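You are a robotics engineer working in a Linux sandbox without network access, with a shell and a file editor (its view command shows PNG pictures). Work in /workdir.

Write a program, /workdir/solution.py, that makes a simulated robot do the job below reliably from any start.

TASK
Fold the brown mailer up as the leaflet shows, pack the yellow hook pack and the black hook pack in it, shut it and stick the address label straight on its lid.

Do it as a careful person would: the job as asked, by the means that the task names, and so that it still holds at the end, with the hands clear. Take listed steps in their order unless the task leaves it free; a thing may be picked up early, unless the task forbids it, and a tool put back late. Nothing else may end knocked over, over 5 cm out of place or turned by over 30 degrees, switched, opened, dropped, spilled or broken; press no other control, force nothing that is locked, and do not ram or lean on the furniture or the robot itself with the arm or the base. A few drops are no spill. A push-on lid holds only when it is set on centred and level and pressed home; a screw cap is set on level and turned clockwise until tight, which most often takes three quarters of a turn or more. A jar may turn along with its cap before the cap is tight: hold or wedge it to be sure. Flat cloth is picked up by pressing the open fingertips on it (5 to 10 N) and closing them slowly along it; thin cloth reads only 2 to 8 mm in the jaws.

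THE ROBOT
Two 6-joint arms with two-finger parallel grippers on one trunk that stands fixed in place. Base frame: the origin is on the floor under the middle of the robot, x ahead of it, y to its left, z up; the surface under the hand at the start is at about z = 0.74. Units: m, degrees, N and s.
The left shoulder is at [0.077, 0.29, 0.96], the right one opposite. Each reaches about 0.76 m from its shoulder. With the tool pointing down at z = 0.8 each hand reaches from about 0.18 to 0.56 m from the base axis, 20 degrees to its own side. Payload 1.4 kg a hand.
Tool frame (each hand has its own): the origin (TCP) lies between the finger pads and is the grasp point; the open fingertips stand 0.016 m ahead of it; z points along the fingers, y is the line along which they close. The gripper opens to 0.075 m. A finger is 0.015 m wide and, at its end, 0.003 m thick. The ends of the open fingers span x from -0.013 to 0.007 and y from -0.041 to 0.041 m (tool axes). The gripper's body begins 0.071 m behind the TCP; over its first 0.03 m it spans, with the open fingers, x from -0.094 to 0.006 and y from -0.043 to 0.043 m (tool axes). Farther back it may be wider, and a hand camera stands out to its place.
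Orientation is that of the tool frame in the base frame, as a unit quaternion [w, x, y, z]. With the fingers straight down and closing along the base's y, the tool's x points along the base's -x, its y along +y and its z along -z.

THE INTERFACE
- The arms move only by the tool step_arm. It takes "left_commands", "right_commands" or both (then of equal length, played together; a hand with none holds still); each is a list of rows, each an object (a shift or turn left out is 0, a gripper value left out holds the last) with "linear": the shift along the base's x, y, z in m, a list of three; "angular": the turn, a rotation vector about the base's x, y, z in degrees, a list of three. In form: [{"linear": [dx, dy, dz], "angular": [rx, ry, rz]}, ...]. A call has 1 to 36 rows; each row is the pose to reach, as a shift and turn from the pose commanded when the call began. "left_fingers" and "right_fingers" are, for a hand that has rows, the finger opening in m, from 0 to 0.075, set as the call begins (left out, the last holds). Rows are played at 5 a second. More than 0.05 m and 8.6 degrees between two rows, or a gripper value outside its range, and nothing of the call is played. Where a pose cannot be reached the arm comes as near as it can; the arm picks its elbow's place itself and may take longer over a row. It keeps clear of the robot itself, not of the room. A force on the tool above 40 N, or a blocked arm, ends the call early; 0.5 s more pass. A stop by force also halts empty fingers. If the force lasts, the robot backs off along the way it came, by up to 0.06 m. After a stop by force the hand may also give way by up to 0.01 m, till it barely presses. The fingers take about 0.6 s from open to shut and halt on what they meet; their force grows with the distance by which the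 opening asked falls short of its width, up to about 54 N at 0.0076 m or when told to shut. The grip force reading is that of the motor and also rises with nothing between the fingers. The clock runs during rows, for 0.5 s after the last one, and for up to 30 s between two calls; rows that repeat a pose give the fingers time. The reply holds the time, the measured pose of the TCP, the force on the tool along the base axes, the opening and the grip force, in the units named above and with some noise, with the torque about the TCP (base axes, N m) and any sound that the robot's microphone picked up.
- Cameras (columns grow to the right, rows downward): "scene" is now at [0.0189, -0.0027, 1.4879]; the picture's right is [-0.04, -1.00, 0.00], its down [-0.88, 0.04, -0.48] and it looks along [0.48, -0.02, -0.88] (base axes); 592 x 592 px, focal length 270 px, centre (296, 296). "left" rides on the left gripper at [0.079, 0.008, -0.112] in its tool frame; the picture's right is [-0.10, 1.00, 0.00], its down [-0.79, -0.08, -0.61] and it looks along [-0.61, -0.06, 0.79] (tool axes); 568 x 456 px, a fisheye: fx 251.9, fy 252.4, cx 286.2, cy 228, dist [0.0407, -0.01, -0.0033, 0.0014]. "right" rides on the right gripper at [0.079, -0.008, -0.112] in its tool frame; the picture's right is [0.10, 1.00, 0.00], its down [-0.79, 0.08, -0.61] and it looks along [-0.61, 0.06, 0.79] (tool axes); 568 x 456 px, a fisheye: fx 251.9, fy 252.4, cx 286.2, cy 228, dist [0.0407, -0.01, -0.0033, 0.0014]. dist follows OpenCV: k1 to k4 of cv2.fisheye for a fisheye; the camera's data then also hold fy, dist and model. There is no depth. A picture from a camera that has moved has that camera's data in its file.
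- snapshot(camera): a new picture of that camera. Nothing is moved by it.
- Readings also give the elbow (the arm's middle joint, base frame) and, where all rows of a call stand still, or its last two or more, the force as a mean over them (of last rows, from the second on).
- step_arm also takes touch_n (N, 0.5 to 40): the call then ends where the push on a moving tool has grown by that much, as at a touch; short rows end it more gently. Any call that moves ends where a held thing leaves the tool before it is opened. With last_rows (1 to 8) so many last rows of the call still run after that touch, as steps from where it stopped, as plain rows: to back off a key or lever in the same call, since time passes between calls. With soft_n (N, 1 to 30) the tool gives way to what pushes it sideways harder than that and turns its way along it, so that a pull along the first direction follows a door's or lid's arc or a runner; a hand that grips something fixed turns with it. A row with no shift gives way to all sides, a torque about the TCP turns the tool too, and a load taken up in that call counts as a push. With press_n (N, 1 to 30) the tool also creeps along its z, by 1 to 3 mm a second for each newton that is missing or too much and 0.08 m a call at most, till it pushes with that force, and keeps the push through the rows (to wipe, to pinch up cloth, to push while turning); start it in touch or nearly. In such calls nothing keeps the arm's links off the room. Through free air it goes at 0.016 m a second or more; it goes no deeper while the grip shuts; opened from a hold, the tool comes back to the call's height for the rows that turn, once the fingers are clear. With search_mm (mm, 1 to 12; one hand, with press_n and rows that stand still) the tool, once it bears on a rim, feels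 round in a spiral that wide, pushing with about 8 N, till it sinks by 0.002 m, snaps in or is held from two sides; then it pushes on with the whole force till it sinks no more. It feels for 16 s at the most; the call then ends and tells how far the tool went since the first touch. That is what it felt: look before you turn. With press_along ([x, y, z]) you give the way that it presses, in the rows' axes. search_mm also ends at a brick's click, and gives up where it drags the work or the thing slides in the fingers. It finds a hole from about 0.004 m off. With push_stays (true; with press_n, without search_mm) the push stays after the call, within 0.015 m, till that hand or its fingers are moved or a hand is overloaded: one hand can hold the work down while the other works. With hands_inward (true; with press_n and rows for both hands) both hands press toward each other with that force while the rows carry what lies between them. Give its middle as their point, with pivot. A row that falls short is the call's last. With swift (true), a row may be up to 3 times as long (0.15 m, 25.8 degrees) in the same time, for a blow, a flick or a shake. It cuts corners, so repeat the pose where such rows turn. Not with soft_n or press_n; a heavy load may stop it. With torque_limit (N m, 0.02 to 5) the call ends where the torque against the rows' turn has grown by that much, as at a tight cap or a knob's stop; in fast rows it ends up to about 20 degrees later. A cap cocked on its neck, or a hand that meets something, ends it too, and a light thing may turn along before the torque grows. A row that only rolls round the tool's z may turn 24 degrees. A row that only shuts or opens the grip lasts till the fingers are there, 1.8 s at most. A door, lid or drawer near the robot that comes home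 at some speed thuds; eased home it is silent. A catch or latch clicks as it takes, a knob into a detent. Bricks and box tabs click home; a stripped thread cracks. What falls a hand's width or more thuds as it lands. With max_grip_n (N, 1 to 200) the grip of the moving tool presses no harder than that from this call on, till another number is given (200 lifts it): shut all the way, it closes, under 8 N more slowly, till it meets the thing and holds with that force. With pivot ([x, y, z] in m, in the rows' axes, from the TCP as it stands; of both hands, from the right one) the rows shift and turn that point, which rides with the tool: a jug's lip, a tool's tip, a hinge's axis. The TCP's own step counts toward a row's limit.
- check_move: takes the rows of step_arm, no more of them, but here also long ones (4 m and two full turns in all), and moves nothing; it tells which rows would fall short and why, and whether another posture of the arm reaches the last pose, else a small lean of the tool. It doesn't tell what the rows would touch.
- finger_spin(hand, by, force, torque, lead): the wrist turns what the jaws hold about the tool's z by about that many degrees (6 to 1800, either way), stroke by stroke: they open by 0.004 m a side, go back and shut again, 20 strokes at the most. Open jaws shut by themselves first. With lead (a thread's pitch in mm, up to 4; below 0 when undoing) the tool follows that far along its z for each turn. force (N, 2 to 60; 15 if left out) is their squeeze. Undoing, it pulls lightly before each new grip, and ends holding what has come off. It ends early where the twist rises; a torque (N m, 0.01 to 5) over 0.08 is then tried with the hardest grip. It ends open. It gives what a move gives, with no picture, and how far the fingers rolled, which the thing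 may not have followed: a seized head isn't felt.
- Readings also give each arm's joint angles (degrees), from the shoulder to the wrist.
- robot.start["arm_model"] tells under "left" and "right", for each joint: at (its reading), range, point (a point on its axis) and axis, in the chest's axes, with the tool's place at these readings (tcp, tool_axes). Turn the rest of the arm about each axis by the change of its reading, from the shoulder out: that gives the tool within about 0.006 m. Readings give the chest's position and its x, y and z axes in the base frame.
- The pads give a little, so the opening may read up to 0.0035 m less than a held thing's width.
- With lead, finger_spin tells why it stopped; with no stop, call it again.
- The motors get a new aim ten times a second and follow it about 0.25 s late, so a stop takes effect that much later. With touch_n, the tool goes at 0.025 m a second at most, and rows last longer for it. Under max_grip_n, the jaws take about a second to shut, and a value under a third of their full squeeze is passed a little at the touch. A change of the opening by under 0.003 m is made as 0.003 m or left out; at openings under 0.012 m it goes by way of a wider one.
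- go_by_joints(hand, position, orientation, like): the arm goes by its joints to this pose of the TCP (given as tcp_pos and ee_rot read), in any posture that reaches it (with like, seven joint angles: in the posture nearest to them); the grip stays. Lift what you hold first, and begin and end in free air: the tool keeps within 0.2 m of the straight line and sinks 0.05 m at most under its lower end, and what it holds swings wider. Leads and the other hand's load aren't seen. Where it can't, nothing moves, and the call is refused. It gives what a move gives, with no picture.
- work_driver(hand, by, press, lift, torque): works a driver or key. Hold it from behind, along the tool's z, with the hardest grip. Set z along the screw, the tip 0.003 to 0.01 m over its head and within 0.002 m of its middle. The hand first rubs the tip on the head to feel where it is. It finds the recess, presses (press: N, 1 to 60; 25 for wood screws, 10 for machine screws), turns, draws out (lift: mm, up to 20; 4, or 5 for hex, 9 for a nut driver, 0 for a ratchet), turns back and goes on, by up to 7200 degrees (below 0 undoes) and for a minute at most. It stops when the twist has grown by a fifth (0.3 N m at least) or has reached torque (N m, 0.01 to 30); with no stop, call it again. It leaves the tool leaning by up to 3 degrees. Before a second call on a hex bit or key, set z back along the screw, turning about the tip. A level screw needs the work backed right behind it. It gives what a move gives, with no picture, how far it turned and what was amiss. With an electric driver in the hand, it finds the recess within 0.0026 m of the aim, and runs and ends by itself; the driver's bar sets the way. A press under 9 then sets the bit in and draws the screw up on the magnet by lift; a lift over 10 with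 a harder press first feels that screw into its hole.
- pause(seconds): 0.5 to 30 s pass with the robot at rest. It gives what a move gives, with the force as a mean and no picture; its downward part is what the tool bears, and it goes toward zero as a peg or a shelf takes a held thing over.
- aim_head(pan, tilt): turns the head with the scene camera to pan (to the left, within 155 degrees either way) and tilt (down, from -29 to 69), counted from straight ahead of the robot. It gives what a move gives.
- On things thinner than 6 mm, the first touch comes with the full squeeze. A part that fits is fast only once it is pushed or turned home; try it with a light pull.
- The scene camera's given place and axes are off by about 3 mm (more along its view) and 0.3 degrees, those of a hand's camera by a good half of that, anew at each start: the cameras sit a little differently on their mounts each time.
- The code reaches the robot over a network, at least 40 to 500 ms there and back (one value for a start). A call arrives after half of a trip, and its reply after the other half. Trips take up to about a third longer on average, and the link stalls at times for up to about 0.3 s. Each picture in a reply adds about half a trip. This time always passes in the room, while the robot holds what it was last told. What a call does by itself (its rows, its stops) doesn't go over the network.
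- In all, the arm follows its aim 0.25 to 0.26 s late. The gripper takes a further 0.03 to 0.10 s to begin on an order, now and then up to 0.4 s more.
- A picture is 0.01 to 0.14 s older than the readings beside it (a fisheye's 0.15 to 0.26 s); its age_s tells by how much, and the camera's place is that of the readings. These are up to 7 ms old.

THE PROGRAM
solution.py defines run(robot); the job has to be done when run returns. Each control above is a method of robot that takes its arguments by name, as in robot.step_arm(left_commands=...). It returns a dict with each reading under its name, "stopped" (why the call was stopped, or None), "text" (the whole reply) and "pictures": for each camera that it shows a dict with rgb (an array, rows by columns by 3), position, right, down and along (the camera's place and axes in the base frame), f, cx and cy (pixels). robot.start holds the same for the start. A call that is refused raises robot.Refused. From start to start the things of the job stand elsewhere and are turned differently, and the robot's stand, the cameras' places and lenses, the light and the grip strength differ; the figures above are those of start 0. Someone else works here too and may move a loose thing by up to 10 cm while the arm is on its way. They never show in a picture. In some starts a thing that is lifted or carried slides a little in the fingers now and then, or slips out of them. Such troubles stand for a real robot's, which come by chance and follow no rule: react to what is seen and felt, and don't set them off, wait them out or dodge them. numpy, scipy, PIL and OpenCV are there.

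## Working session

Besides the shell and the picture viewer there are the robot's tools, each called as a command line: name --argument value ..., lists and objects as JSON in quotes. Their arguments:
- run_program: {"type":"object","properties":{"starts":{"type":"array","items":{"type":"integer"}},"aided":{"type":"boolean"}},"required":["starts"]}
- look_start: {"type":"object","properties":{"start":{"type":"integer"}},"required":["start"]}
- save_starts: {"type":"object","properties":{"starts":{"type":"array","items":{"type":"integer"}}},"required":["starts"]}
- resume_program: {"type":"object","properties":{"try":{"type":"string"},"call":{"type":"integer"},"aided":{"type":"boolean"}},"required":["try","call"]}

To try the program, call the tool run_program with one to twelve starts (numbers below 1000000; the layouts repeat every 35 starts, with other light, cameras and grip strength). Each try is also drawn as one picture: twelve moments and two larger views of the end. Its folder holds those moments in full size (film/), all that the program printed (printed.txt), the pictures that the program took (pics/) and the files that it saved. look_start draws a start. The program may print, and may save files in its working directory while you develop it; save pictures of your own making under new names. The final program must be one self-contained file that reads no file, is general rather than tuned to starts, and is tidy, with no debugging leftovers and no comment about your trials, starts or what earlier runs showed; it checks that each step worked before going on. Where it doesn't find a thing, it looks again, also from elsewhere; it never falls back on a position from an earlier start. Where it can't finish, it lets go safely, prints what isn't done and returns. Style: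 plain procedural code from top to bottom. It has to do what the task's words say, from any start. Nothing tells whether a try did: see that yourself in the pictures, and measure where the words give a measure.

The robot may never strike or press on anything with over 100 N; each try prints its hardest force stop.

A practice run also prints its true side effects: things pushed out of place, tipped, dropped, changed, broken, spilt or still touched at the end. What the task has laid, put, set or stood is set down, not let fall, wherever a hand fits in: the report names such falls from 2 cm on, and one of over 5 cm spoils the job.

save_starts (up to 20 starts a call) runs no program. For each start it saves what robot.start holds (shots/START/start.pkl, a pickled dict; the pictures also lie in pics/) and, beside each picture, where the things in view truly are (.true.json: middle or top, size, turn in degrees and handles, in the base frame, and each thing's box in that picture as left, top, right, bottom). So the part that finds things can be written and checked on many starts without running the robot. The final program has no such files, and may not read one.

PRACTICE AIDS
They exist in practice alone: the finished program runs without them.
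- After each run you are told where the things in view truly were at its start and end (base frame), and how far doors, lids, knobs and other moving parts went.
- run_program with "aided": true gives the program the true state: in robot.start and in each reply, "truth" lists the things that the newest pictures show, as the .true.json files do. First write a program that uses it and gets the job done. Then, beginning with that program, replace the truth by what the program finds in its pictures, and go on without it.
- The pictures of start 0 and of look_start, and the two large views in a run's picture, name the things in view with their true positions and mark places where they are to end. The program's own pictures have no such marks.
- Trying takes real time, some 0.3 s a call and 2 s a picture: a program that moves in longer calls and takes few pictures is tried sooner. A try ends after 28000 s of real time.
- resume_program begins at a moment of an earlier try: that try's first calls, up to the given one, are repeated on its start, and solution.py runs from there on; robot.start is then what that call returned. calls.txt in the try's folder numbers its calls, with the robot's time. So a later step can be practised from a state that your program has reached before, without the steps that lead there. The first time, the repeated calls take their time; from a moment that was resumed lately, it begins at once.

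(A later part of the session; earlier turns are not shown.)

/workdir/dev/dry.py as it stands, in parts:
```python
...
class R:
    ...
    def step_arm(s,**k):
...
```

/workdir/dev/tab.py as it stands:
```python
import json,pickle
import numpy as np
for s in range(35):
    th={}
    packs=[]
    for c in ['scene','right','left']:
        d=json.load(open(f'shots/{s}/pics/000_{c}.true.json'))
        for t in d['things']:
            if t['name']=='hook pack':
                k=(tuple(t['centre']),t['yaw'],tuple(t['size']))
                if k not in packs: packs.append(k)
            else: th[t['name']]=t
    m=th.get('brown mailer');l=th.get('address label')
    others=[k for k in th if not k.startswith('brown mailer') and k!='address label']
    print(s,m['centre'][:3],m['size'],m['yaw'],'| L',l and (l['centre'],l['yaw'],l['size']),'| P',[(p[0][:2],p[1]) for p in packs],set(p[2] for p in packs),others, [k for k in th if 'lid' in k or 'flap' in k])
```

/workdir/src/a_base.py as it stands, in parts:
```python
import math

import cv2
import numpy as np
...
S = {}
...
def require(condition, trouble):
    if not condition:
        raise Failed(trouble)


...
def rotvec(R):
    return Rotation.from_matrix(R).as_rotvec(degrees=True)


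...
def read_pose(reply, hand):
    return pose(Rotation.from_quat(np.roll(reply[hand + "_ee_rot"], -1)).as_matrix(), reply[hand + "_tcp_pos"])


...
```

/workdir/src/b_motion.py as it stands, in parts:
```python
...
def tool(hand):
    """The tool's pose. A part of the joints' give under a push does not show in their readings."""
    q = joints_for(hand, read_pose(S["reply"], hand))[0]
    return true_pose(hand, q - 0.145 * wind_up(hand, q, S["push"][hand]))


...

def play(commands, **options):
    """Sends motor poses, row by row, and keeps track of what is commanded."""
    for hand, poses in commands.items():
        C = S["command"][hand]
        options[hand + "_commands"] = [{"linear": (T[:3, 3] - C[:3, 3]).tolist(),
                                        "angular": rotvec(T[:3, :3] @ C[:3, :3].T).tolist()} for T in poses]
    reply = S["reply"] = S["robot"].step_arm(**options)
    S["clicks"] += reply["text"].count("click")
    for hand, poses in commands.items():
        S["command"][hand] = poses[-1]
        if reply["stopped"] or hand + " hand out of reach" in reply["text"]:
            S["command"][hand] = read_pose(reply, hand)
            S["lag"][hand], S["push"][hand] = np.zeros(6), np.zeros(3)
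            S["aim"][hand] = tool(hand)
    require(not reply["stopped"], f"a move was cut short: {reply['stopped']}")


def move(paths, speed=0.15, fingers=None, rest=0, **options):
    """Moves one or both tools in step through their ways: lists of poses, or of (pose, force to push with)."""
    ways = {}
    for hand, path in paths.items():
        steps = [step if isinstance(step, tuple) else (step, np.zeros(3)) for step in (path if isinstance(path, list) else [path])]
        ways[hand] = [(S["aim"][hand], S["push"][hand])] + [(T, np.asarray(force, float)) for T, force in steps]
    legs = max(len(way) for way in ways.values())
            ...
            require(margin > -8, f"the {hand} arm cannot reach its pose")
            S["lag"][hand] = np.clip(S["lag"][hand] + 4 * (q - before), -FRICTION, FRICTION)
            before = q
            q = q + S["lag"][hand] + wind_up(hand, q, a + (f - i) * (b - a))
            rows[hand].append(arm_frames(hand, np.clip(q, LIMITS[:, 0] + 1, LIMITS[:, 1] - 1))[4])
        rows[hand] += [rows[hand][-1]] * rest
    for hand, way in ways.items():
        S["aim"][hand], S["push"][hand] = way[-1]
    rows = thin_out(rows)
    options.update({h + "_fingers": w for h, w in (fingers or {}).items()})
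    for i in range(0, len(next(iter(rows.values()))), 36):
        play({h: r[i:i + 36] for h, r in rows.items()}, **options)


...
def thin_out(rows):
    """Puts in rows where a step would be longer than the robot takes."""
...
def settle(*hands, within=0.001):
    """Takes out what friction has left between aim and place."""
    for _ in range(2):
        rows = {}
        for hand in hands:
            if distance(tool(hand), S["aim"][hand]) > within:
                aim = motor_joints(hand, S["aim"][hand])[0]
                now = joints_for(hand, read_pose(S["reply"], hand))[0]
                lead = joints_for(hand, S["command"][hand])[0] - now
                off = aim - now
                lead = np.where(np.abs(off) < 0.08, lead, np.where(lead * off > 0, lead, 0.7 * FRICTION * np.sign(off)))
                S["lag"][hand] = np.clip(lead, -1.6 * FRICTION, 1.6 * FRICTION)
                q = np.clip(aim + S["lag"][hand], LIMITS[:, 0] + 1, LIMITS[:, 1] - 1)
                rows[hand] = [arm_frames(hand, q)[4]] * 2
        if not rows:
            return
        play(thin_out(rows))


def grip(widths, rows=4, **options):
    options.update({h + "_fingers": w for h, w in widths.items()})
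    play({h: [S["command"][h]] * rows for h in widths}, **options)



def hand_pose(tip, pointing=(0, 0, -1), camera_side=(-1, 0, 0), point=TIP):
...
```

```bash
cd /workdir; ls dev; cat dev/build.py; cat dev/harness.py 2>/dev/null | head -150; cat dev/lib.py; cat dev/rec.py dev/t_map4.py
```

```text
att.py
build.py
cal0.pkl
cal7.pkl
cam.py
col.py
col2.py
dry.py
errmodel.py
fitcal.py
fric.py
harness.py
k0.py
k1.py
lib.py
m.png
m0.png
m1.png
m2.png
plans.py
poses.pkl
rec.py
show.py
spheres.pkl
stiff.py
t_blank.py
t_body.py
t_c2.py
t_col.py
t_fork.py
t_leaf.py
t_low.py
t_low2.py
t_map.py
t_map2.py
t_map3.py
t_map4.py
t_map5.py
t_park.py
t_tab.py
t_table.py
t_things.py
t_things2.py
t_track.py
t_wall.py
tab.py
x1.py
x10.py
x11.py
x12.py
x13.py
x14.py
x15.py
x16.py
x17.py
x18.py
x19.py
x2.py
x20.py
x3.py
x4.py
x5.py
x5_walls.py
x6.py
x7.py
x8.py
x9.py
x_body.py
x_cal.py
x_data.py
import sys,glob,pickle,base64,zlib
# build.py [final] [ck=FILE] [until=STAGE] [tries=N] [x=dev/extra.py]
o=dict(a.split('=') if '=' in a else (a,1) for a in sys.argv[1:])
src=''.join(open(f).read() for f in sorted(glob.glob('/workdir/src/[a-y]_*.py')))
if 'final' not in o:
    st=''
    if 'ck' in o:
        f,=glob.glob(o['ck']); raw=open(f,'rb').read(); st=base64.b64encode(zlib.compress(raw)).decode(); print('resume at call',*pickle.loads(raw)[:2])
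    src+=open('/workdir/dev/harness.py').read()+f"\n_STATE={st!r}\n_UNTIL={o.get('until')!r}\n_TRIES={int(o.get('tries',9))}\n"+(open(o['x']).read() if 'x' in o else '')
open('/workdir/solution.py','w').write(src); compile(src,'s','exec')


import pickle as _pk, base64 as _b64, zlib as _zl, traceback as _tb, time as _time
np.set_printoptions(precision=1, suppress=True, linewidth=200)
_LOG = open('log.txt', 'w')
def log(*a): print(*a, file=_LOG, flush=True)
SHORT = {'front wall': 'F', 'back wall': 'B', 'lid': 'Lid', 'tuck flap': 'T', 'left front ear': 'lfe', 'right front ear': 'rfe', 'left back ear': 'lbe', 'right back ear': 'rbe',
         'left outer wall': 'lo', 'left wall top': 'lt', 'left inner wall': 'li', 'right outer wall': 'ro', 'right wall top': 'rt', 'right inner wall': 'ri', 'left lid wing': 'lw', 'right lid wing': 'rw'}
LONG={'F':'front','B':'back','Lid':'lid','T':'flap',**{a[0]+k:f'{a} {n}' for a in HANDS for k,n in dict(fe='front ear',be='back ear',o='outer',t='top',i='inner',w='wing').items()}}
def truth():
    d = {'packs': []}
    for t in S['robot'].last or []:
        if t['name'] == 'brown mailer': d['box'] = t
        elif t['name'][13:] in SHORT: d[SHORT[t['name'][13:]]] = t['now']
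        elif t['name'] == 'address label': d['label'] = t
        elif t['name'] == 'hook pack': d['packs'].append(t)
    return d
def true_box():
    b = truth().get('box'); return b and on_table(b['centre'][0], b['centre'][1], b['yaw'] + 90)
def angles_text():
    d = truth(); return ' '.join(f"{k}={d[k]:.0f}" for k in SHORT.values() if k in d and abs(d[k]) > 0.6)
def box_text():
    B = true_box()
    if B is None or 'box' not in S: return ''
    E = inv(S['box']) @ B
    return 'box%+.0f,%+.0f,%+.0f' % (E[0, 3] * 1000, E[1, 3] * 1000, yaw_of(E)) + (' t%s' % truth()['box']['tilt'] if truth()['box']['tilt'] else '')
def stack():
    skip = ('g', 'play', 'move', 'work', 'run', 'keep_trying', '<module>', 'stack', 'wrapped', '_run', '<listcomp>', '<lambda>', 'look')
    fr = [f for f in _tb.extract_stack() if f.filename == stack.__code__.co_filename and f.name not in skip]
    return '>'.join(f.name for f in fr[-2:])
class _Count:
    def __init__(s, r, n): s._r = r; s.n = n; s.start = r.start; s.Refused = r.Refused; s.last = r.start.get('truth'); s.t = 0; s.was = {}
    def __getattr__(s, k):
        f = getattr(s._r, k)
        def g(*a, **kw):
            out = f(*a, **kw); s.n += 1
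            s.last = out.get('truth'); s.t = out.get('time', s.t)
            line = f'{s.n} {stack()}'
            if k == 'snapshot':
                line += ' PIC ' + kw['camera']; _pk.dump(_state(), open(f'st_{s.n:03d}.pkl', 'wb'))
            elif k == 'step_arm' and 'box' in S:
                old = S['reply']; S['reply'] = out
                for h in HANDS:
                    if h + '_commands' in kw:
                        tip, aim = apply(inv(S['box']) @ tool(h), TIP) * 1000, apply(inv(S['box']) @ S['aim'][h], TIP) * 1000
                        F = S['box'][:3, :3].T @ out[h + '_ft_force']
                        line += ' %s(%.0f,%.0f,%.0f)' % (h[0].upper(), *aim) + 'd(%.0f,%.0f,%.0f)' % tuple(tip - aim) + 'F(%.0f,%.0f,%.0f)' % tuple(F) + 'w%.1f' % (out[h + '_gripper_width'] * 1000)
                S['reply'] = old
                d = truth(); ch = [f"{k}={d[k]:.0f}" for k in SHORT.values() if k in d and abs(d[k] - s.was.get(k, 0)) > 2]
                s.was.update({c.split('=')[0]: float(c.split('=')[1]) for c in ch})
                line += ' | ' + ' '.join(ch) + ' ' + box_text()
            extra = [l for l in out.get('text', '').split('\n') if any(w in l for w in ('stopped', 'reach', 'leant', 'sound', 'click', 'heard', 'clear', 'left the', 'thud', 'slid'))]
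            if extra and k != 'check_move': line += ' !! ' + ' | '.join(extra)[:200]
            log(line)
            return out
        return g
def _state():
    d = {k: v for k, v in S.items() if k != 'robot'}
    d['reply'] = {k: v for k, v in d['reply'].items() if k != 'pictures'}
    d['_truth'] = S['robot'].last
    return d
def checkpoint(name):
    _pk.dump((S['robot'].n, name, _state()), open(f"ck_{S['robot'].n:03d}_{name}.pkl", 'wb'))
_begin, _keep, _track = begin, keep_trying, track
_SKIP = []
def begin(robot):
    if _STATE:
        n, name, d = _pk.loads(_zl.decompress(_b64.b64decode(_STATE))); S.update(d); S['robot'] = _Count(robot, n); _SKIP.append(name); S['robot'].last = d['_truth']
    else: _begin(_Count(robot, 0))
class _Stop(BaseException): pass
def keep_trying(step, *args):
    name = '_'.join((step.__name__,) + args)
    if _SKIP and name != _SKIP[0]: return
    _SKIP.clear()
    if name == _UNTIL: checkpoint(name); raise _Stop
    checkpoint(name); log('=====', name, 't=%.0f' % S['robot'].t, angles_text())
    def wrapped(*a):
        try: return step(*a)
        except Exception as e:
            log('FAILED', repr(e), angles_text()); print(f"[{S['robot'].n}] {name}", angles_text()); wrapped.n += 1
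            if wrapped.n >= _TRIES or not isinstance(e, (Failed, S['robot'].Refused)): print(repr(e) if isinstance(e, Failed) else _tb.format_exc()[-700:]); look('scene'); raise _Stop
            raise
    wrapped.n = 0
    return _keep(wrapped, *args)
def track(*names, **kw):
    out = _track(*names, **kw); d = truth()
    log('   track %.2f' % out, box_text(), *['%s %.0f/%.0f' % (n, S['angles'][n], d.get([k for k in LONG if LONG[k] == n][0], -999)) for n in names], 'at', S['box'][:2, 3] * 1000, '%.0f' % yaw_of(S['box']))
    return out
_run = run
def run(robot):
    try: _run(robot)
    except _Stop: pass
    log('===== end t=%.0f cpu=%.0f' % (S['robot'].t, _time.process_time()), angles_text()); print('calls', S['robot'].n, 't=%.0f' % S['robot'].t, angles_text())
import sys,glob,pickle,time,json
exec(''.join(open(f).read() for f in sorted(glob.glob('/workdir/src/[a-y]_*.py'))))
np.set_printoptions(precision=1, suppress=True, linewidth=200)
def load(f):
    p=json.load(open(f[:-4]+'.json')); p['rgb']=cv2.imread(f)[:,:,::-1].copy(); return p
class Fake:
    def __init__(s,n): s.start=pickle.load(open(f'/workdir/shots/{n}/start.pkl','rb')); s.pic=s.start['pictures']
    def snapshot(s,camera): return {'pictures':s.pic}
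def fake(n):
    S.clear(); r=Fake(n); begin(r); balance_scene_camera(); S['table']=on_table(0.5,0.15,0); S['table size']=vec(.4,.65); S['angles']={n:0. for n in PANELS}; return r
def montage(ims,n,w=None,out='/workdir/dev/m.png'):
    ims=[np.clip(i,0,255).astype(np.uint8)[:,:,::-1] for i in ims]
    if w: ims=[cv2.resize(i,(w,w*ims[0].shape[0]//ims[0].shape[1]),interpolation=cv2.INTER_AREA) for i in ims]
    while len(ims)%n: ims.append(np.zeros_like(ims[0]))
    cv2.imwrite(out,np.vstack([np.hstack(ims[i:i+n]) for i in range(0,len(ims),n)]))
def overlay(picture,solids,centre,radius,text=''):
    rgb,pixels=gaze(picture,centre,radius); im=(255*(np.clip(rgb,0,255)/255)**0.7).astype(np.uint8).copy()
    m=silhouette(solids,pixels,rgb.shape[:2]); im[(cv2.dilate(m,np.ones((3,3)))-m)>0]=(255,0,0)
    cv2.putText(im,text,(4,16),0,0.5,(255,255,0),1); return im
def box_solids():
    pl=placings(); return [apply(S['box']@pl[n],c) for n,(_,_,c) in PANELS.items()]

class Replay:
    def __init__(s,run,n):
        s.run=run; s.f=sorted(glob.glob(f'/workdir/runs/{run}/pics/{n:03d}_*.png'))[0]
    def snapshot(s,camera): return {'pictures':{camera:load(s.f)}}
def state(run,n):
    """S as it was when picture n of a run was taken; look() then gives that picture."""
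    S.clear(); S.update(pickle.load(open(f'/workdir/runs/{run}/st_{n:03d}.pkl','rb'))); S['robot']=Replay(run,n)
    return {t['name']+('2' if i and t['name']=='hook pack' and any(u['name']=='hook pack' for u in S['_truth'][:i]) else ''):t for i,t in enumerate(S['_truth'] or [])}
# dry chain on an ideal robot: records all aimed poses in the box frame -> dev/poses.pkl
exec(open('/workdir/dev/lib.py').read())
import traceback
REC=[]
def play(commands,**o):
    for h,p in commands.items(): S['command'][h]=p[-1]
    for h in HANDS:
        if h+'_fingers' in o: W[h]=o[h+'_fingers']
_move=move
def move(paths,speed=0,fingers=None,rest=0,**o):
    names=[f.name for f in traceback.extract_stack()]; names=names[names.index('chain')+1:]; names=['']*(len(names)<2)+names
    W.update(fingers or {})
    for h,path in paths.items():
        steps=[s if isinstance(s,tuple) else (s,np.zeros(3)) for s in (path if isinstance(path,list) else [path])]
        free=names[-2] in('go','hop','step_aside','park')
        for T,f in (steps[-1:] if free else steps):
            if names[-2]!='park' and 'seek' not in names: REC.append(('>'.join(names),h,inv(S['box'])@T,S['box'][:3,:3].T@np.array(f,float),W[h],dict(S['angles']),T))
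        S['aim'][h],S['push'][h]=steps[-1][0],np.array(steps[-1][1],float)
W={h:0.075 for h in HANDS}
def tool(h): return S['aim'][h]
def settle(*a,**k): pass
def require(c,t): pass
def track(*a,**k): return 1
def look(c): return None
def fit_pack(p,r): return r,1
def fit_label(p,r,h): return r,1
def fit_solids(p,v,c,r,s,sp): return 0*sp,1
def seek(what,f,h): return pose(rz(-5),(0.5,-0.3,0.815)) if what=='label' else on_table(0.5,0.3,0)
def chain(ear='right',early=on_table(0.39,0,4),place=on_table(0.38,0,4),table=None):
    S['angles']={n:0. for n in PANELS}; S['box']=early; S['table']=on_table(0.55,0,0) if table is None else table; S['table size']=vec(.33,.55); REC.clear()
    lift_front_wall(ear); raise_front_wall(ear); lift_lid(place); raise_back_wall()
    for h in HANDS: fold_side(h)
    for c in PLACES:
        n=len(REC); put_in_pack(c); REC[n:]=[r for r in REC[n:] if r[2][1,3]<0.15]
    fold_wing('left'); release(0.04); fold_wing('right'); fold_flap(); shut_lid()
    n=len(REC); stick_label(); REC[n:]=[r for r in REC[n:] if r[2][1,3]>-0.19]
    out=[];seen=set()
    for r in REC:
        k=(r[1],tuple(np.round(r[2][:3].ravel(),3)))
        if k not in seen: seen.add(k); out.append(r)
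    return out
_b=begin; S.clear(); begin(Fake(0))
if __name__=='__main__':
    R=chain(); print(len(R)); pickle.dump({'right':R,'left':chain('left')},open('/workdir/dev/poses.pkl','wb'))
exec(open('/workdir/dev/rec.py').read().split("if __name__")[0])
def worst(R,sel):
    g={}
    for r in R:
        if sel(r[0]):
            m=ease(r[1],r[6]); k='.'.join([n for n in r[0].split('>') if n not in('move','work')][-2:])+':'+r[1][0]
            if m<g.get(k,(2,))[0]: g[k]=(m,)
    return ' '.join('%s %.0f'%(k,*v) for k,v in sorted(g.items(),key=lambda kv:kv[1])[:6])
for a in sys.argv[1:]:
    v=[float(v) for v in a.split(',')]; B=on_table(*v[:3]); R=chain('right',B,B,on_table(0.55,0.3,0))
    print(a,'E:',worst(R,lambda n:'e_front_wall' in n or 't_front_wall' in n),'| P:',worst(R,lambda n:not('e_front_wall' in n or 't_front_wall' in n or 'label' in n)))
```

```bash
cd /workdir; python3 - <<'EOF'
import re
def sub(f,a,b,n=1):
    s=open(f).read(); assert s.count(a)>=1,(f,a); open(f,'w').write(s.replace(a,b) if n==0 else s.replace(a,b,n))
# the stop for a thing that leaves the fingers is not fatal
sub('src/b_motion.py','''    """Sends motor poses, row by row, and keeps track of what is commanded."""
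    for hand, poses in commands.items():
        C = S["command"][hand]
        options[hand + "_commands"] = [{"linear": (T[:3, 3] - C[:3, 3]).tolist(),
                                        "angular": rotvec(T[:3, :3] @ C[:3, :3].T).tolist()} for T in poses]
    reply = S["reply"] = S["robot"].step_arm(**options)
    S["clicks"] += reply["text"].count("click")
    for hand, poses in commands.items():
''','''    """Sends motor poses, row by row, and keeps track of what is commanded. The robot stops where card that it
    touches with both fingers comes free; such a move is taken up again."""
    rows = {hand + "_commands": [{"linear": (T[:3, 3] - S["command"][hand][:3, 3]).tolist(),
                                  "angular": rotvec(T[:3, :3] @ S["command"][hand][:3, :3].T).tolist()} for T in poses[:36]]
            for hand, poses in commands.items()}
    began = S["reply"]["time"]
    reply = S["reply"] = S["robot"].step_arm(**rows, **options)
    S["clicks"] += reply["text"].count("click")
    for hand, poses in commands.items():
''')
EOF
grep -n "left the" runs/063_start8/log.txt | head; grep -n -B2 -A6 "left the" runs/063_start8/calls.txt | cut -c1-300 | head -40
```

```text
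121:114 fold_back_wall>raise_back_wall L(65,62,90)d(-27,1,-2)F(0,1,-0)w34.8 R(-30,-125,3)d(-5,9,16)F(1,-0,0)w0.0 | B=90 Lid=-0 rfe=20 lbe=-1 rbe=-1 lw=12 box-2,-5,+3 !! stopped in row 13 (left hand): the held thing left the tool; the commanded pose is now the measured one
122:FAILED Failed('a move was cut short: stopped in row 13 (left hand): the held thing left the tool; the commanded pose is now the measured one') B=90 rfe=20 lbe=-1 rbe=-1 rt=1 ri=1 lw=12
```

```bash
cd /workdir; python3 - <<'EOF'
s=open('src/b_motion.py').read()
a=s.index('def play('); b=s.index('def move(')
s=s[:a]+'''def play(commands, **options):
    """Sends motor poses, row by row, and keeps track of what is commanded. The robot also stops where card that
    lay against both fingers comes free; such a move is taken up again."""
    while all(commands.values()):
        commands, played = thin_out(commands), 36
        rows = {hand + "_commands": [{"linear": (T[:3, 3] - S["command"][hand][:3, 3]).tolist(),
                                      "angular": rotvec(T[:3, :3] @ S["command"][hand][:3, :3].T).tolist()} for T in poses[:played]]
                for hand, poses in commands.items()}
        reply = S["reply"] = S["robot"].step_arm(**rows, **options)
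        S["clicks"] += reply["text"].count("click")
        came_free = re.search(r"row (\\d+).*held thing", reply["stopped"] or "")
        for hand, poses in commands.items():
            S["command"][hand] = poses[:played][-1]
            if reply["stopped"] or hand + " hand out of reach" in reply["text"]:
                S["command"][hand] = read_pose(reply, hand)
                if not came_free:
                    S["lag"][hand], S["push"][hand] = np.zeros(6), np.zeros(3)
                    S["aim"][hand] = tool(hand) if reply["stopped"] or len(poses) <= played else S["aim"][hand]
        require(came_free or not reply["stopped"], f"a move was cut short: {reply['stopped']}")
        commands = {hand: poses[min(len(poses) - 1, int(came_free[1])) if came_free else played:] for hand, poses in commands.items()}


'''+s[b:]
s=s.replace('''    rows = thin_out(rows)
    options.update({h + "_fingers": w for h, w in (fingers or {}).items()})
    for i in range(0, len(next(iter(rows.values()))), 36):
        play({h: r[i:i + 36] for h, r in rows.items()}, **options)
''','''    play(rows, **{h + "_fingers": w for h, w in (fingers or {}).items()}, **options)
''')
s=s.replace("        play(thin_out(rows))\n","        play(rows)\n")
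s=s.replace('''    options.update({h + "_fingers": w for h, w in widths.items()})
    play({h: [S["command"][h]] * rows for h in widths}, **options)


''','''    play({h: [S["command"][h]] * rows for h in widths}, **{h + "_fingers": w for h, w in widths.items()}, **options)

''')
open('src/b_motion.py','w').write(s)
s=open('src/a_base.py').read(); s=s.replace("import math\n","import math\nimport re\n",1); open('src/a_base.py','w').write(s)
EOF
grep -h "out of reach" runs/06[0-4]*/log.txt | cut -c1-400 | head -5; python3 dev/tab.py | head -40
```

```text
90 pinch>hop R(-109,-57,61)d(-2,-3,18)F(-0,-1,3)w40.0 |  box-0,-5,+0 !! right hand out of reach, approached as far as the arm can: row 17 (row 17: the arm would meet the robot's body; short by 0.02 m and 0.0 degrees)
91 lift_lid>pinch R(-78,-30,25)d(-34,-30,50)F(-1,-2,1)w40.0 |  box-0,-5,+0 !! right hand out of reach, approached as far as the arm can: row 1 (row 1: the arm would meet the robot's body; short by 0.019 m and 0.0 degrees)
103 pinch>hop R(-110,-57,61)d(1,-10,50)F(-0,-0,1)w40.0 |  box-1,-5,+0 !! right hand out of reach, approached as far as the arm can: row 17 (row 17: the arm would meet the robot's body; short by 0.011 m and 0.0 degrees) | stopped in row 17 (right hand): the arm was blocked 
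80 pinch>hop R(-110,-57,60)d(-1,-1,10)F(-0,-0,3)w40.2 |  box-1,-1,-0 !! right hand out of reach, approached as far as the arm can: row 17 (row 17: the arm would meet the robot's body; short by 0.012 m and 0.0 degrees)
81 lift_lid>pinch R(-78,-30,25)d(-34,-30,36)F(-1,-1,2)w40.2 |  box-1,-1,-0 !! right hand out of reach, approached as far as the arm can: row 1 (row 1: the arm would meet the robot's body; short by 0.011 m and 0.0 degrees)
0 [0.391, 0.018, 0.741] [0.176, 0.113, 0.003] -100.0 | L ([0.5, -0.372, 0.815], -109.0, [0.06, 0.085, 0.0]) | P [((0.32, 0.259), -74.0), ((0.467, 0.33), 12.0)] {(0.072, 0.048, 0.018)} [] []
1 [0.445, 0.027, 0.741] [0.176, 0.113, 0.003] -107.0 | L ([0.652, -0.274, 0.815], -115.0, [0.06, 0.085, 0.0]) | P [((0.612, 0.18), -153.0), ((0.561, 0.351), -29.0)] {(0.072, 0.048, 0.018)} [] []
2 [0.365, 0.083, 0.741] [0.176, 0.113, 0.003] -81.0 | L ([0.52, -0.214, 0.815], -106.0, [0.06, 0.085, 0.0]) | P [((0.601, 0.335), 17.0), ((0.483, 0.345), -138.0)] {(0.072, 0.048, 0.018)} [] []
3 [0.372, 0.139, 0.741] [0.176, 0.113, 0.003] -87.0 | L ([0.433, -0.264, 0.815], -69.0, [0.06, 0.085, 0.0]) | P [((0.673, 0.357), -72.0), ((0.563, 0.449), 26.0)] {(0.072, 0.048, 0.018)} [] []
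4 [0.382, 0.228, 0.741] [0.176, 0.113, 0.003] -59.0 | L ([0.713, 0.163, 0.815], -23.0, [0.06, 0.085, 0.0]) | P [((0.224, 0.516), -63.0), ((0.327, 0.571), 138.0)] {(0.072, 0.048, 0.018)} [] []
5 [0.356, 0.132, 0.741] [0.176, 0.113, 0.003] -109.0 | L ([0.47, -0.232, 0.815], -75.0, [0.06, 0.085, 0.0]) | P [((0.597, 0.316), -113.0), ((0.588, 0.46), 126.0)] {(0.072, 0.048, 0.018)} [] []
6 [0.371, 0.12, 0.741] [0.176, 0.113, 0.003] -87.0 | L ([0.449, -0.262, 0.815], -112.0, [0.06, 0.085, 0.0]) | P [((0.458, 0.401), 123.0), ((0.565, 0.474), -147.0)] {(0.072, 0.048, 0.018)} [] []
7 [0.339, 0.011, 0.741] [0.176, 0.113, 0.003] -110.0 | L ([0.555, -0.267, 0.815], -111.0, [0.06, 0.085, 0.0]) | P [((0.362, 0.328), -90.0), ((0.536, 0.249), -139.0)] {(0.072, 0.048, 0.018)} [] []
8 [0.413, 0.07, 0.741] [0.176, 0.113, 0.003] -105.0 | L ([0.528, -0.227, 0.815], -123.0, [0.06, 0.085, 0.0]) | P [((0.641, 0.34), 74.0), ((0.439, 0.402), -108.0)] {(0.072, 0.048, 0.018)} [] ['brown mailer left lid wing']
9 [0.455, -0.007, 0.741] [0.176, 0.113, 0.003] -69.0 | L ([0.483, -0.344, 0.815], -80.0, [0.06, 0.085, 0.0]) | P [((0.431, 0.382), -49.0), ((0.652, 0.26), -69.0)] {(0.072, 0.048, 0.018)} [] []
10 [0.387, -0.006, 0.741] [0.176, 0.113, 0.003] -98.0 | L ([0.479, -0.384, 0.815], -68.0, [0.06, 0.085, 0.0]) | P [((0.483, 0.263), -147.0), ((0.627, 0.205), 174.0)] {(0.072, 0.048, 0.018)} [] []
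11 [0.4, 0.099, 0.741] [0.176, 0.113, 0.003] -111.0 | L ([0.568, -0.244, 0.815], -72.0, [0.06, 0.085, 0.0]) | P [((0.636, 0.42), -126.0), ((0.602, 0.313), 17.0)] {(0.072, 0.048, 0.018)} ['door lever'] []
12 [0.339, 0.091, 0.741] [0.176, 0.113, 0.003] -107.0 | L ([0.459, -0.292, 0.815], -115.0, [0.06, 0.085, 0.0]) | P [((0.424, 0.48), -37.0), ((0.628, 0.285), 89.0)] {(0.072, 0.048, 0.018)} [] []
13 [0.393, 0.082, 0.741] [0.176, 0.113, 0.003] -71.0 | L ([0.488, -0.229, 0.815], -96.0, [0.06, 0.085, 0.0]) | P [((0.425, 0.384), 31.0), ((0.548, 0.405), 73.0)] {(0.072, 0.048, 0.018)} ['door lever', 'label feeder'] ['brown mailer left lid wing', 'brown mailer lid']
14 [0.334, 0.061, 0.741] [0.176, 0.113, 0.003] -82.0 | L ([0.42, -0.266, 0.815], -68.0, [0.06, 0.085, 0.0]) | P [((0.456, 0.395), -156.0), ((0.573, 0.374), 42.0)] {(0.072, 0.048, 0.018)} [] []
15 [0.276, 0.243, 0.741] [0.176, 0.113, 0.003] -47.0 | L ([0.644, 0.094, 0.815], -24.0, [0.06, 0.085, 0.0]) | P [((0.327, 0.56), -3.0), ((0.146, 0.635), -13.0)] {(0.072, 0.048, 0.018)} [] ['brown mailer left lid wing', 'brown mailer lid']
16 [0.349, 0.091, 0.741] [0.176, 0.113, 0.003] -104.0 | L ([0.53, -0.203, 0.815], -120.0, [0.06, 0.085, 0.0]) | P [((0.459, 0.537), -46.0), ((0.418, 0.435), -163.0)] {(0.072, 0.048, 0.018)} [] []
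17 [0.419, 0.225, 0.741] [0.176, 0.113, 0.003] -116.0 | L ([0.451, -0.24, 0.815], -80.0, [0.06, 0.085, 0.0]) | P [((0.633, 0.481), -162.0), ((0.624, 0.381), -148.0)] {(0.072, 0.048, 0.018)} [] ['brown mailer right lid wing']
18 [0.351, -0.008, 0.741] [0.176, 0.113, 0.003] -89.0 | L ([0.568, -0.334, 0.815], -93.0, [0.06, 0.085, 0.0]) | P [((0.413, 0.27), -13.0), ((0.496, 0.403), 151.0)] {(0.072, 0.048, 0.018)} [] ['brown mailer left lid wing']
19 [0.53, 0.067, 0.741] [0.176, 0.113, 0.003] 42.0 | L ([0.5, -0.232, 0.815], -91.0, [0.06, 0.085, 0.0]) | P [((0.52, 0.397), -172.0), ((0.66, 0.462), 56.0)] {(0.072, 0.048, 0.018)} ['door lever'] ['brown mailer tuck flap', 'brown mailer lid', 'brown mailer left lid wing', 'brown mailer right lid wing']
20 [0.418, 0.057, 0.741] [0.176, 0.113, 0.003] -72.0 | L ([0.532, -0.386, 0.815], -98.0, [0.06, 0.085, 0.0]) | P [((0.698, 0.345), 32.0), ((0.557, 0.371), -17.0)] {(0.072, 0.048, 0.018)} [] ['brown mailer left lid wing']
21 [0.356, -0.037, 0.741] [0.176, 0.113, 0.003] -67.0 | L ([0.483, -0.331, 0.815], -60.0, [0.06, 0.085, 0.0]) | P [((0.572, 0.334), -75.0), ((0.373, 0.225), 40.0)] {(0.072, 0.048, 0.018)} [] ['brown mailer left lid wing']
22 [0.334, 0.077, 0.741] [0.176, 0.113, 0.003] -96.0 | L ([0.493, -0.192, 0.815], -65.0, [0.06, 0.085, 0.0]) | P [((0.489, 0.459), 159.0), ((0.664, 0.387), -30.0)] {(0.072, 0.048, 0.018)} [] []
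23 [0.352, 0.132, 0.741] [0.176, 0.113, 0.003] -105.0 | L ([0.526, -0.177, 0.815], -56.0, [0.06, 0.085, 0.0]) | P [((0.538, 0.402), -176.0), ((0.531, 0.29), -11.0)] {(0.072, 0.048, 0.018)} [] []
24 [0.443, 0.115, 0.741] [0.176, 0.113, 0.003] -96.0 | L ([0.526, -0.129, 0.815], -125.0, [0.06, 0.085, 0.0]) | P [((0.363, 0.473), 132.0), ((0.577, 0.348), -6.0)] {(0.072, 0.048, 0.018)} [] []
25 [0.361, -0.016, 0.741] [0.176, 0.113, 0.003] -125.0 | L ([0.462, -0.335, 0.815], -85.0, [0.06, 0.085, 0.0]) | P [((0.488, 0.393), -124.0), ((0.572, 0.28), -7.0)] {(0.072, 0.048, 0.018)} [] ['brown mailer right lid wing', 'brown mailer lid']
26 [0.315, 0.178, 0.741] [0.176, 0.113, 0.003] -107.0 | L ([0.538, -0.2, 0.815], -118.0, [0.06, 0.085, 0.0]) | P [((0.556, 0.42), 167.0), ((0.528, 0.318), -173.0)] {(0.072, 0.048, 0.018)} [] ['brown mailer right lid wing']
27 [0.408, 0.392, 0.741] [0.176, 0.113, 0.003] -106.0 | L ([0.719, 0.129, 0.815], -11.0, [0.06, 0.085, 0.0]) | P [((0.184, 0.468), 26.0), ((0.119, 0.631), -55.0)] {(0.072, 0.048, 0.018)} [] []
28 [0.325, 0.025, 0.741] [0.176, 0.113, 0.003] -84.0 | L ([0.423, -0.358, 0.815], -94.0, [0.06, 0.085, 0.0]) | P [((0.329, 0.347), 163.0), ((0.5, 0.25), 18.0)] {(0.072, 0.048, 0.018)} [] ['brown mailer left lid wing']
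29 [0.306, 0.116, 0.741] [0.176, 0.113, 0.003] -110.0 | L ([0.484, -0.265, 0.815], -88.0, [0.06, 0.085, 0.0]) | P [((0.556, 0.311), 33.0), ((0.516, 0.41), -118.0)] {(0.072, 0.048, 0.018)} [] ['brown mailer right lid wing']
30 [0.448, 0.0, 0.741] [0.176, 0.113, 0.003] -82.0 | L ([0.657, -0.324, 0.815], -108.0, [0.06, 0.085, 0.0]) | P [((0.547, 0.375), 49.0), ((0.572, 0.248), 103.0)] {(0.072, 0.048, 0.018)} [] []
31 [0.286, 0.006, 0.741] [0.176, 0.113, 0.003] -82.0 | L ([0.501, -0.338, 0.815], -86.0, [0.06, 0.085, 0.0]) | P [((0.355, 0.332), 17.0), ((0.572, 0.168), 81.0)] {(0.072, 0.048, 0.018)} [] ['brown mailer left lid wing']
32 [0.297, 0.084, 0.741] [0.176, 0.113, 0.003] -82.0 | L ([0.448, -0.272, 0.815], -123.0, [0.06, 0.085, 0.0]) | P [((0.408, 0.446), -120.0), ((0.569, 0.3), -19.0)] {(0.072, 0.048, 0.018)} [] []
33 [0.314, 0.05, 0.741] [0.176, 0.113, 0.003] -96.0 | L ([0.334, -0.346, 0.815], -56.0, [0.06, 0.085, 0.0]) | P [((0.34, 0.413), -6.0), ((0.549, 0.283), -3.0)] {(0.072, 0.048, 0.018)} [] ['brown mailer right lid wing']
34 [0.422, 0.076, 0.741] [0.176, 0.113, 0.003] -115.0 | L ([0.527, -0.223, 0.815], -129.0, [0.06, 0.085, 0.0]) | P [((0.342, 0.418), -77.0), ((0.638, 0.291), 46.0)] {(0.072, 0.048, 0.018)} [] []
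```

```bash
cd /workdir; sed -n '/===== fold_front_wall/,/FAILED/p' runs/063_start8/log.txt | grep -v "calibrate_arm\|PIC\|park" | cut -c1-230 | tail -62
```

```text
55 hold>hop L(-35,20,28)d(-1,0,-2)F(1,0,2)w0.0 |  box+5,-4,-1
56 lift_front_wall>hold L(-35,20,3)d(-2,-4,6)F(-2,2,27)w0.0 |  box+5,-4,-1
57 flick>hop R(-80,-115,34)d(-0,-0,-1)F(1,1,2)w60.0 |  box+5,-4,-1
58 lift_front_wall>flick R(-80,-115,4)d(-1,-1,-2)F(1,0,5)w60.0 |  box+5,-4,-1
59 lift_front_wall>flick L(-35,20,3)d(-0,-5,7)F(-1,4,28)w0.0 R(-80,-108,2)d(-2,-0,-0)F(-2,-7,2)w60.8 |  box+5,-4,-1
60 lift_front_wall>flick L(-35,20,3)d(-0,-5,7)F(-2,4,27)w0.0 R(-80,-108,2)d(-2,-0,-0)F(-1,-6,2)w60.8 |  box+5,-4,-1
61 lift_front_wall>flick L(-35,20,3)d(-1,-4,7)F(-1,4,28)w0.0 R(-80,-101,30)d(-2,-0,-1)F(-0,-6,-1)w60.8 | rfe=31 box+5,-4,-1
62 lift_front_wall>flick L(-35,20,3)d(-2,-4,6)F(-2,2,29)w0.0 R(-80,-111,37)d(-1,0,-1)F(2,2,-2)w60.0 | rfe=12 box+5,-4,-1
63 fold_front_wall>lift_front_wall L(-35,20,3)d(-2,-4,6)F(-2,2,28)w0.0 R(-85,-137,19)d(0,0,-2)F(-3,1,3)w30.4 |  box+5,-4,-1
64 fold_front_wall>lift_front_wall L(-35,20,3)d(-2,-4,6)F(-2,1,28)w0.0 R(-85,-117,7)d(0,-13,-0)F(-2,-7,8)w30.4 |  box+5,-4,-1
65 fold_front_wall>lift_front_wall L(-35,20,3)d(-2,-4,6)F(-2,1,27)w0.0 R(-97,-97,24)d(1,-4,-4)F(1,-3,3)w30.4 | rfe=33 box+5,-4,-1
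66 fold_front_wall>lift_front_wall L(-35,20,3)d(-2,-4,6)F(-1,2,26)w0.0 R(-97,-102,19)d(-0,1,-0)F(0,1,2)w2.0 | rfe=47 box+5,-4,-1
67 fold_front_wall>lift_front_wall L(-35,20,3)d(-2,-4,7)F(-2,0,28)w0.0 R(-77,-102,41)d(0,0,-1)F(-7,2,-1)w2.0 | F=38 box+5,-5,+0 !! the right forearm leant on something, up to 16 N
68 fold_front_wall>lift_front_wall L(-35,20,3)d(-2,-4,7)F(-2,2,28)w0.0 R(-89,-102,31)d(-0,1,0)F(3,-2,-2)w2.0 | F=20 box+5,-5,+0 !! the right forearm leant on something, up to 13 N
69 fold_front_wall>lift_front_wall L(-35,20,3)d(-2,-4,7)F(-1,1,27)w0.0 R(-89,-102,31)d(-1,0,-0)F(2,-1,-2)w20.0 | rfe=36 box+5,-5,+0
70 fold_front_wall>lift_front_wall L(-35,20,3)d(-2,-4,7)F(-2,2,27)w0.0 R(-73,-143,73)d(-0,-1,1)F(0,1,-2)w20.0 | F=18 rfe=25 box+6,-5,+0
71 lift_front_wall>let_go L(-35,20,63)d(-0,-0,1)F(2,-1,-2)w0.0 |  box+5,-5,+0
72 lift_front_wall>step_aside L(-35,20,90)d(1,0,3)F(0,-0,-1)w0.0 |  box+5,-5,+0
73 lift_front_wall>step_aside R(-73,-143,90)d(-0,-1,-0)F(-0,0,-1)w20.0 |  box+5,-5,+0
74 lift_front_wall>step_aside L(0,210,130)d(-0,1,0)F(3,-1,-1)w0.0 R(0,-210,130)d(1,-1,-0)F(1,-0,-0)w20.0 |  box+5,-5,+0
   track 0.97 box+5,-5,+0 front 16/-999 at [375.1  12.9] 2
76 hold>hop L(48,40,28)d(-1,0,-3)F(-0,1,2)w0.0 |  box+5,-5,+0
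77 raise_front_wall>hold L(48,40,3)d(-1,-4,9)F(-1,1,29)w0.0 |  box+5,-5,+0
78 raise_front_wall>hop R(-106,-25,51)d(-1,-0,-1)F(2,1,2)w40.0 |  box+5,-5,+0
79 fold_front_wall>raise_front_wall L(48,40,3)d(-0,-4,8)F(1,0,27)w0.0 R(-57,-25,52)d(3,-1,-0)F(-9,-4,0)w40.4 | F=78 box+5,-5,+0 t1
80 fold_front_wall>raise_front_wall L(48,40,3)d(-0,-4,9)F(1,0,27)w0.0 R(-20,-30,51)d(-16,4,-1)F(-8,-0,2)w40.4 | F=95 box+6,-5,+0
81 fold_front_wall>raise_front_wall L(48,40,3)d(-1,-4,9)F(-2,2,28)w0.0 R(-74,-30,95)d(-3,-2,-0)F(0,-1,-4)w40.0 | F=52 box+6,-5,+0
82 raise_front_wall>let_go L(48,40,93)d(-0,0,-1)F(3,0,-2)w0.0 |  box+6,-5,+0
83 raise_front_wall>step_aside L(-0,210,130)d(1,1,-0)F(4,-2,-1)w0.0 R(-0,-210,130)d(-1,-1,-2)F(-3,-1,-1)w40.0 |  box+6,-5,+0
   track 0.98 box+6,-4,+0 front 49/-999 at [375.3  11.9] 2
===== fold_back_wall t=224 rfe=25
85 pinch>hop R(-109,-57,62)d(-1,-0,-2)F(1,-0,2)w40.0 |  box+6,-4,+0
86 lift_lid>pinch R(-77,-30,26)d(0,-1,-1)F(-2,-3,1)w40.0 |  box+6,-4,+0
87 pinch>grip R(-77,-30,26)d(1,-0,-1)F(-2,-1,1)w2.4 | F=48 box+9,-4,+0 t1
88 lift_lid>hop L(111,223,86)d(0,-0,-3)F(-0,1,2)w70.0 |  box+9,-4,+0 t1
89 fold_back_wall>lift_lid R(-87,-25,63)d(-3,-4,-6)F(0,1,2)w2.4 | F=36 ro=3 box-13,+23,+16 t14
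90 fold_back_wall>lift_lid L(123,161,57)d(0,0,1)F(-1,1,1)w70.0 |  box-13,+23,+16 t14
91 lift_lid>grip L(123,161,57)d(-1,-0,-1)F(-1,0,1)w2.0 | Lid=4 lw=11 box-13,+23,+16 t14
92 fold_back_wall>lift_lid L(160,89,54)d(3,1,2)F(8,2,-2)w2.0 R(-77,-30,26)d(-5,-1,-3)F(-3,-5,6)w2.4 | F=56 B=7 Lid=10 lw=25 box+3,-5,+0 t7
93 lift_lid>release R(-77,-30,26)d(-4,-1,-2)F(-3,-3,4)w2.4 |  box+3,-5,+0 t7
94 release>grip R(-77,-30,26)d(-4,-1,-3)F(-2,-2,3)w30.4 | F=51 box+3,-5,+0 t7
95 lift_lid>release R(-103,-52,55)d(1,1,-0)F(3,2,-4)w30.4 |  box+3,-5,+0 t7
   track 0.77 box+3,-3,-1 t7 at [371.6  42.7] 9
97 hold>hop R(-20,0,28)d(-0,-1,-1)F(-0,1,2)w0.0 |  box+2,-4,-1 t7
98 lift_lid>hold R(-20,0,3)d(5,2,6)F(1,-1,23)w0.0 | B=21 Lid=3 ro=1 box+3,-4,-1
99 fold_back_wall>lift_lid L(51,90,117)d(7,0,1)F(3,-0,2)w2.4 R(-20,0,3)d(5,2,6)F(-3,-2,25)w0.0 | B=91 Lid=-3 lw=13 box+3,-4,-1
100 fold_back_wall>lift_lid L(123,90,96)d(4,1,-2)F(-3,-0,1)w2.0 R(-20,0,3)d(6,1,6)F(0,0,24)w0.0 | B=54 Lid=-1 box+3,-4,-1
101 fold_back_wall>lift_lid L(123,90,96)d(2,0,-1)F(0,0,1)w30.0 R(-20,0,3)d(6,1,6)F(0,0,24)w0.0 | B=48 box+3,-4,-1
102 fold_back_wall>lift_lid L(116,148,108)d(3,1,-1)F(-3,-3,1)w30.0 R(-20,0,3)d(6,1,6)F(-1,1,25)w0.0 | B=40 box+3,-4,-1
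103 lift_lid>let_go R(-20,0,93)d(0,-0,-3)F(-3,-2,-2)w0.0 |  box+3,-4,-1
104 lift_lid>step_aside R(0,-210,130)d(-2,-2,-3)F(-3,0,-2)w0.0 |  box+3,-4,-1
   track 0.96 box+4,-5,-0 back 42/-999 at [370.4  43.2] 8
106 hold>hop R(-30,-125,28)d(-1,-0,-1)F(-1,0,2)w0.0 |  box+4,-5,-0
107 raise_back_wall>hold R(-30,-125,3)d(0,3,8)F(-3,-0,30)w0.0 |  box+4,-5,-0
108 raise_back_wall>go L(118,128,83)d(1,1,1)F(1,2,0)w50.0 |  box+4,-5,-0
109 fold_back_wall>raise_back_wall L(125,60,66)d(0,0,0)F(-2,0,3)w50.0 R(-30,-125,3)d(0,3,8)F(-1,1,28)w0.0 |  box+4,-5,-0
110 fold_back_wall>raise_back_wall L(-6,65,76)d(3,4,-3)F(5,-1,-0)w50.4 R(-30,-125,3)d(-1,3,8)F(-2,1,28)w0.0 | lw=10 box+2,-4,+1
111 fold_back_wall>raise_back_wall L(-26,64,39)d(6,1,7)F(0,9,10)w35.6 R(-30,-125,3)d(-0,2,8)F(-1,-0,28)w0.0 | Lid=6 lbe=-6 rbe=-6 lw=6 box-0,-4,+2
112 raise_back_wall>insist L(-26,64,39)d(4,2,5)F(-1,10,8)w35.6 R(-30,-125,3)d(-0,3,8)F(-1,-3,27)w0.0 | Lid=3 lbe=-12 rbe=-12 box-1,-4,+2
113 raise_back_wall>insist L(-26,64,39)d(3,2,4)F(-2,12,8)w35.6 R(-30,-125,3)d(-1,3,8)F(1,-3,26)w0.0 |  box-1,-4,+2
114 fold_back_wall>raise_back_wall L(65,62,90)d(-27,1,-2)F(0,1,-0)w34.8 R(-30,-125,3)d(-5,9,16)F(1,-0,0)w0.0 | B=90 Lid=-0 rfe=20 lbe=-1 rbe=-1 lw=12 box-2,-5,+3 !! stopped in row 13 (left hand): the held thing left the tool; the 
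FAILED Failed('a move was cut short: stopped in row 13 (left hand): the held thing left the tool; the commanded pose is now the measured one') B=90 rfe=20 lbe=-1 rbe=-1 rt=1 ri=1 lw=12
```

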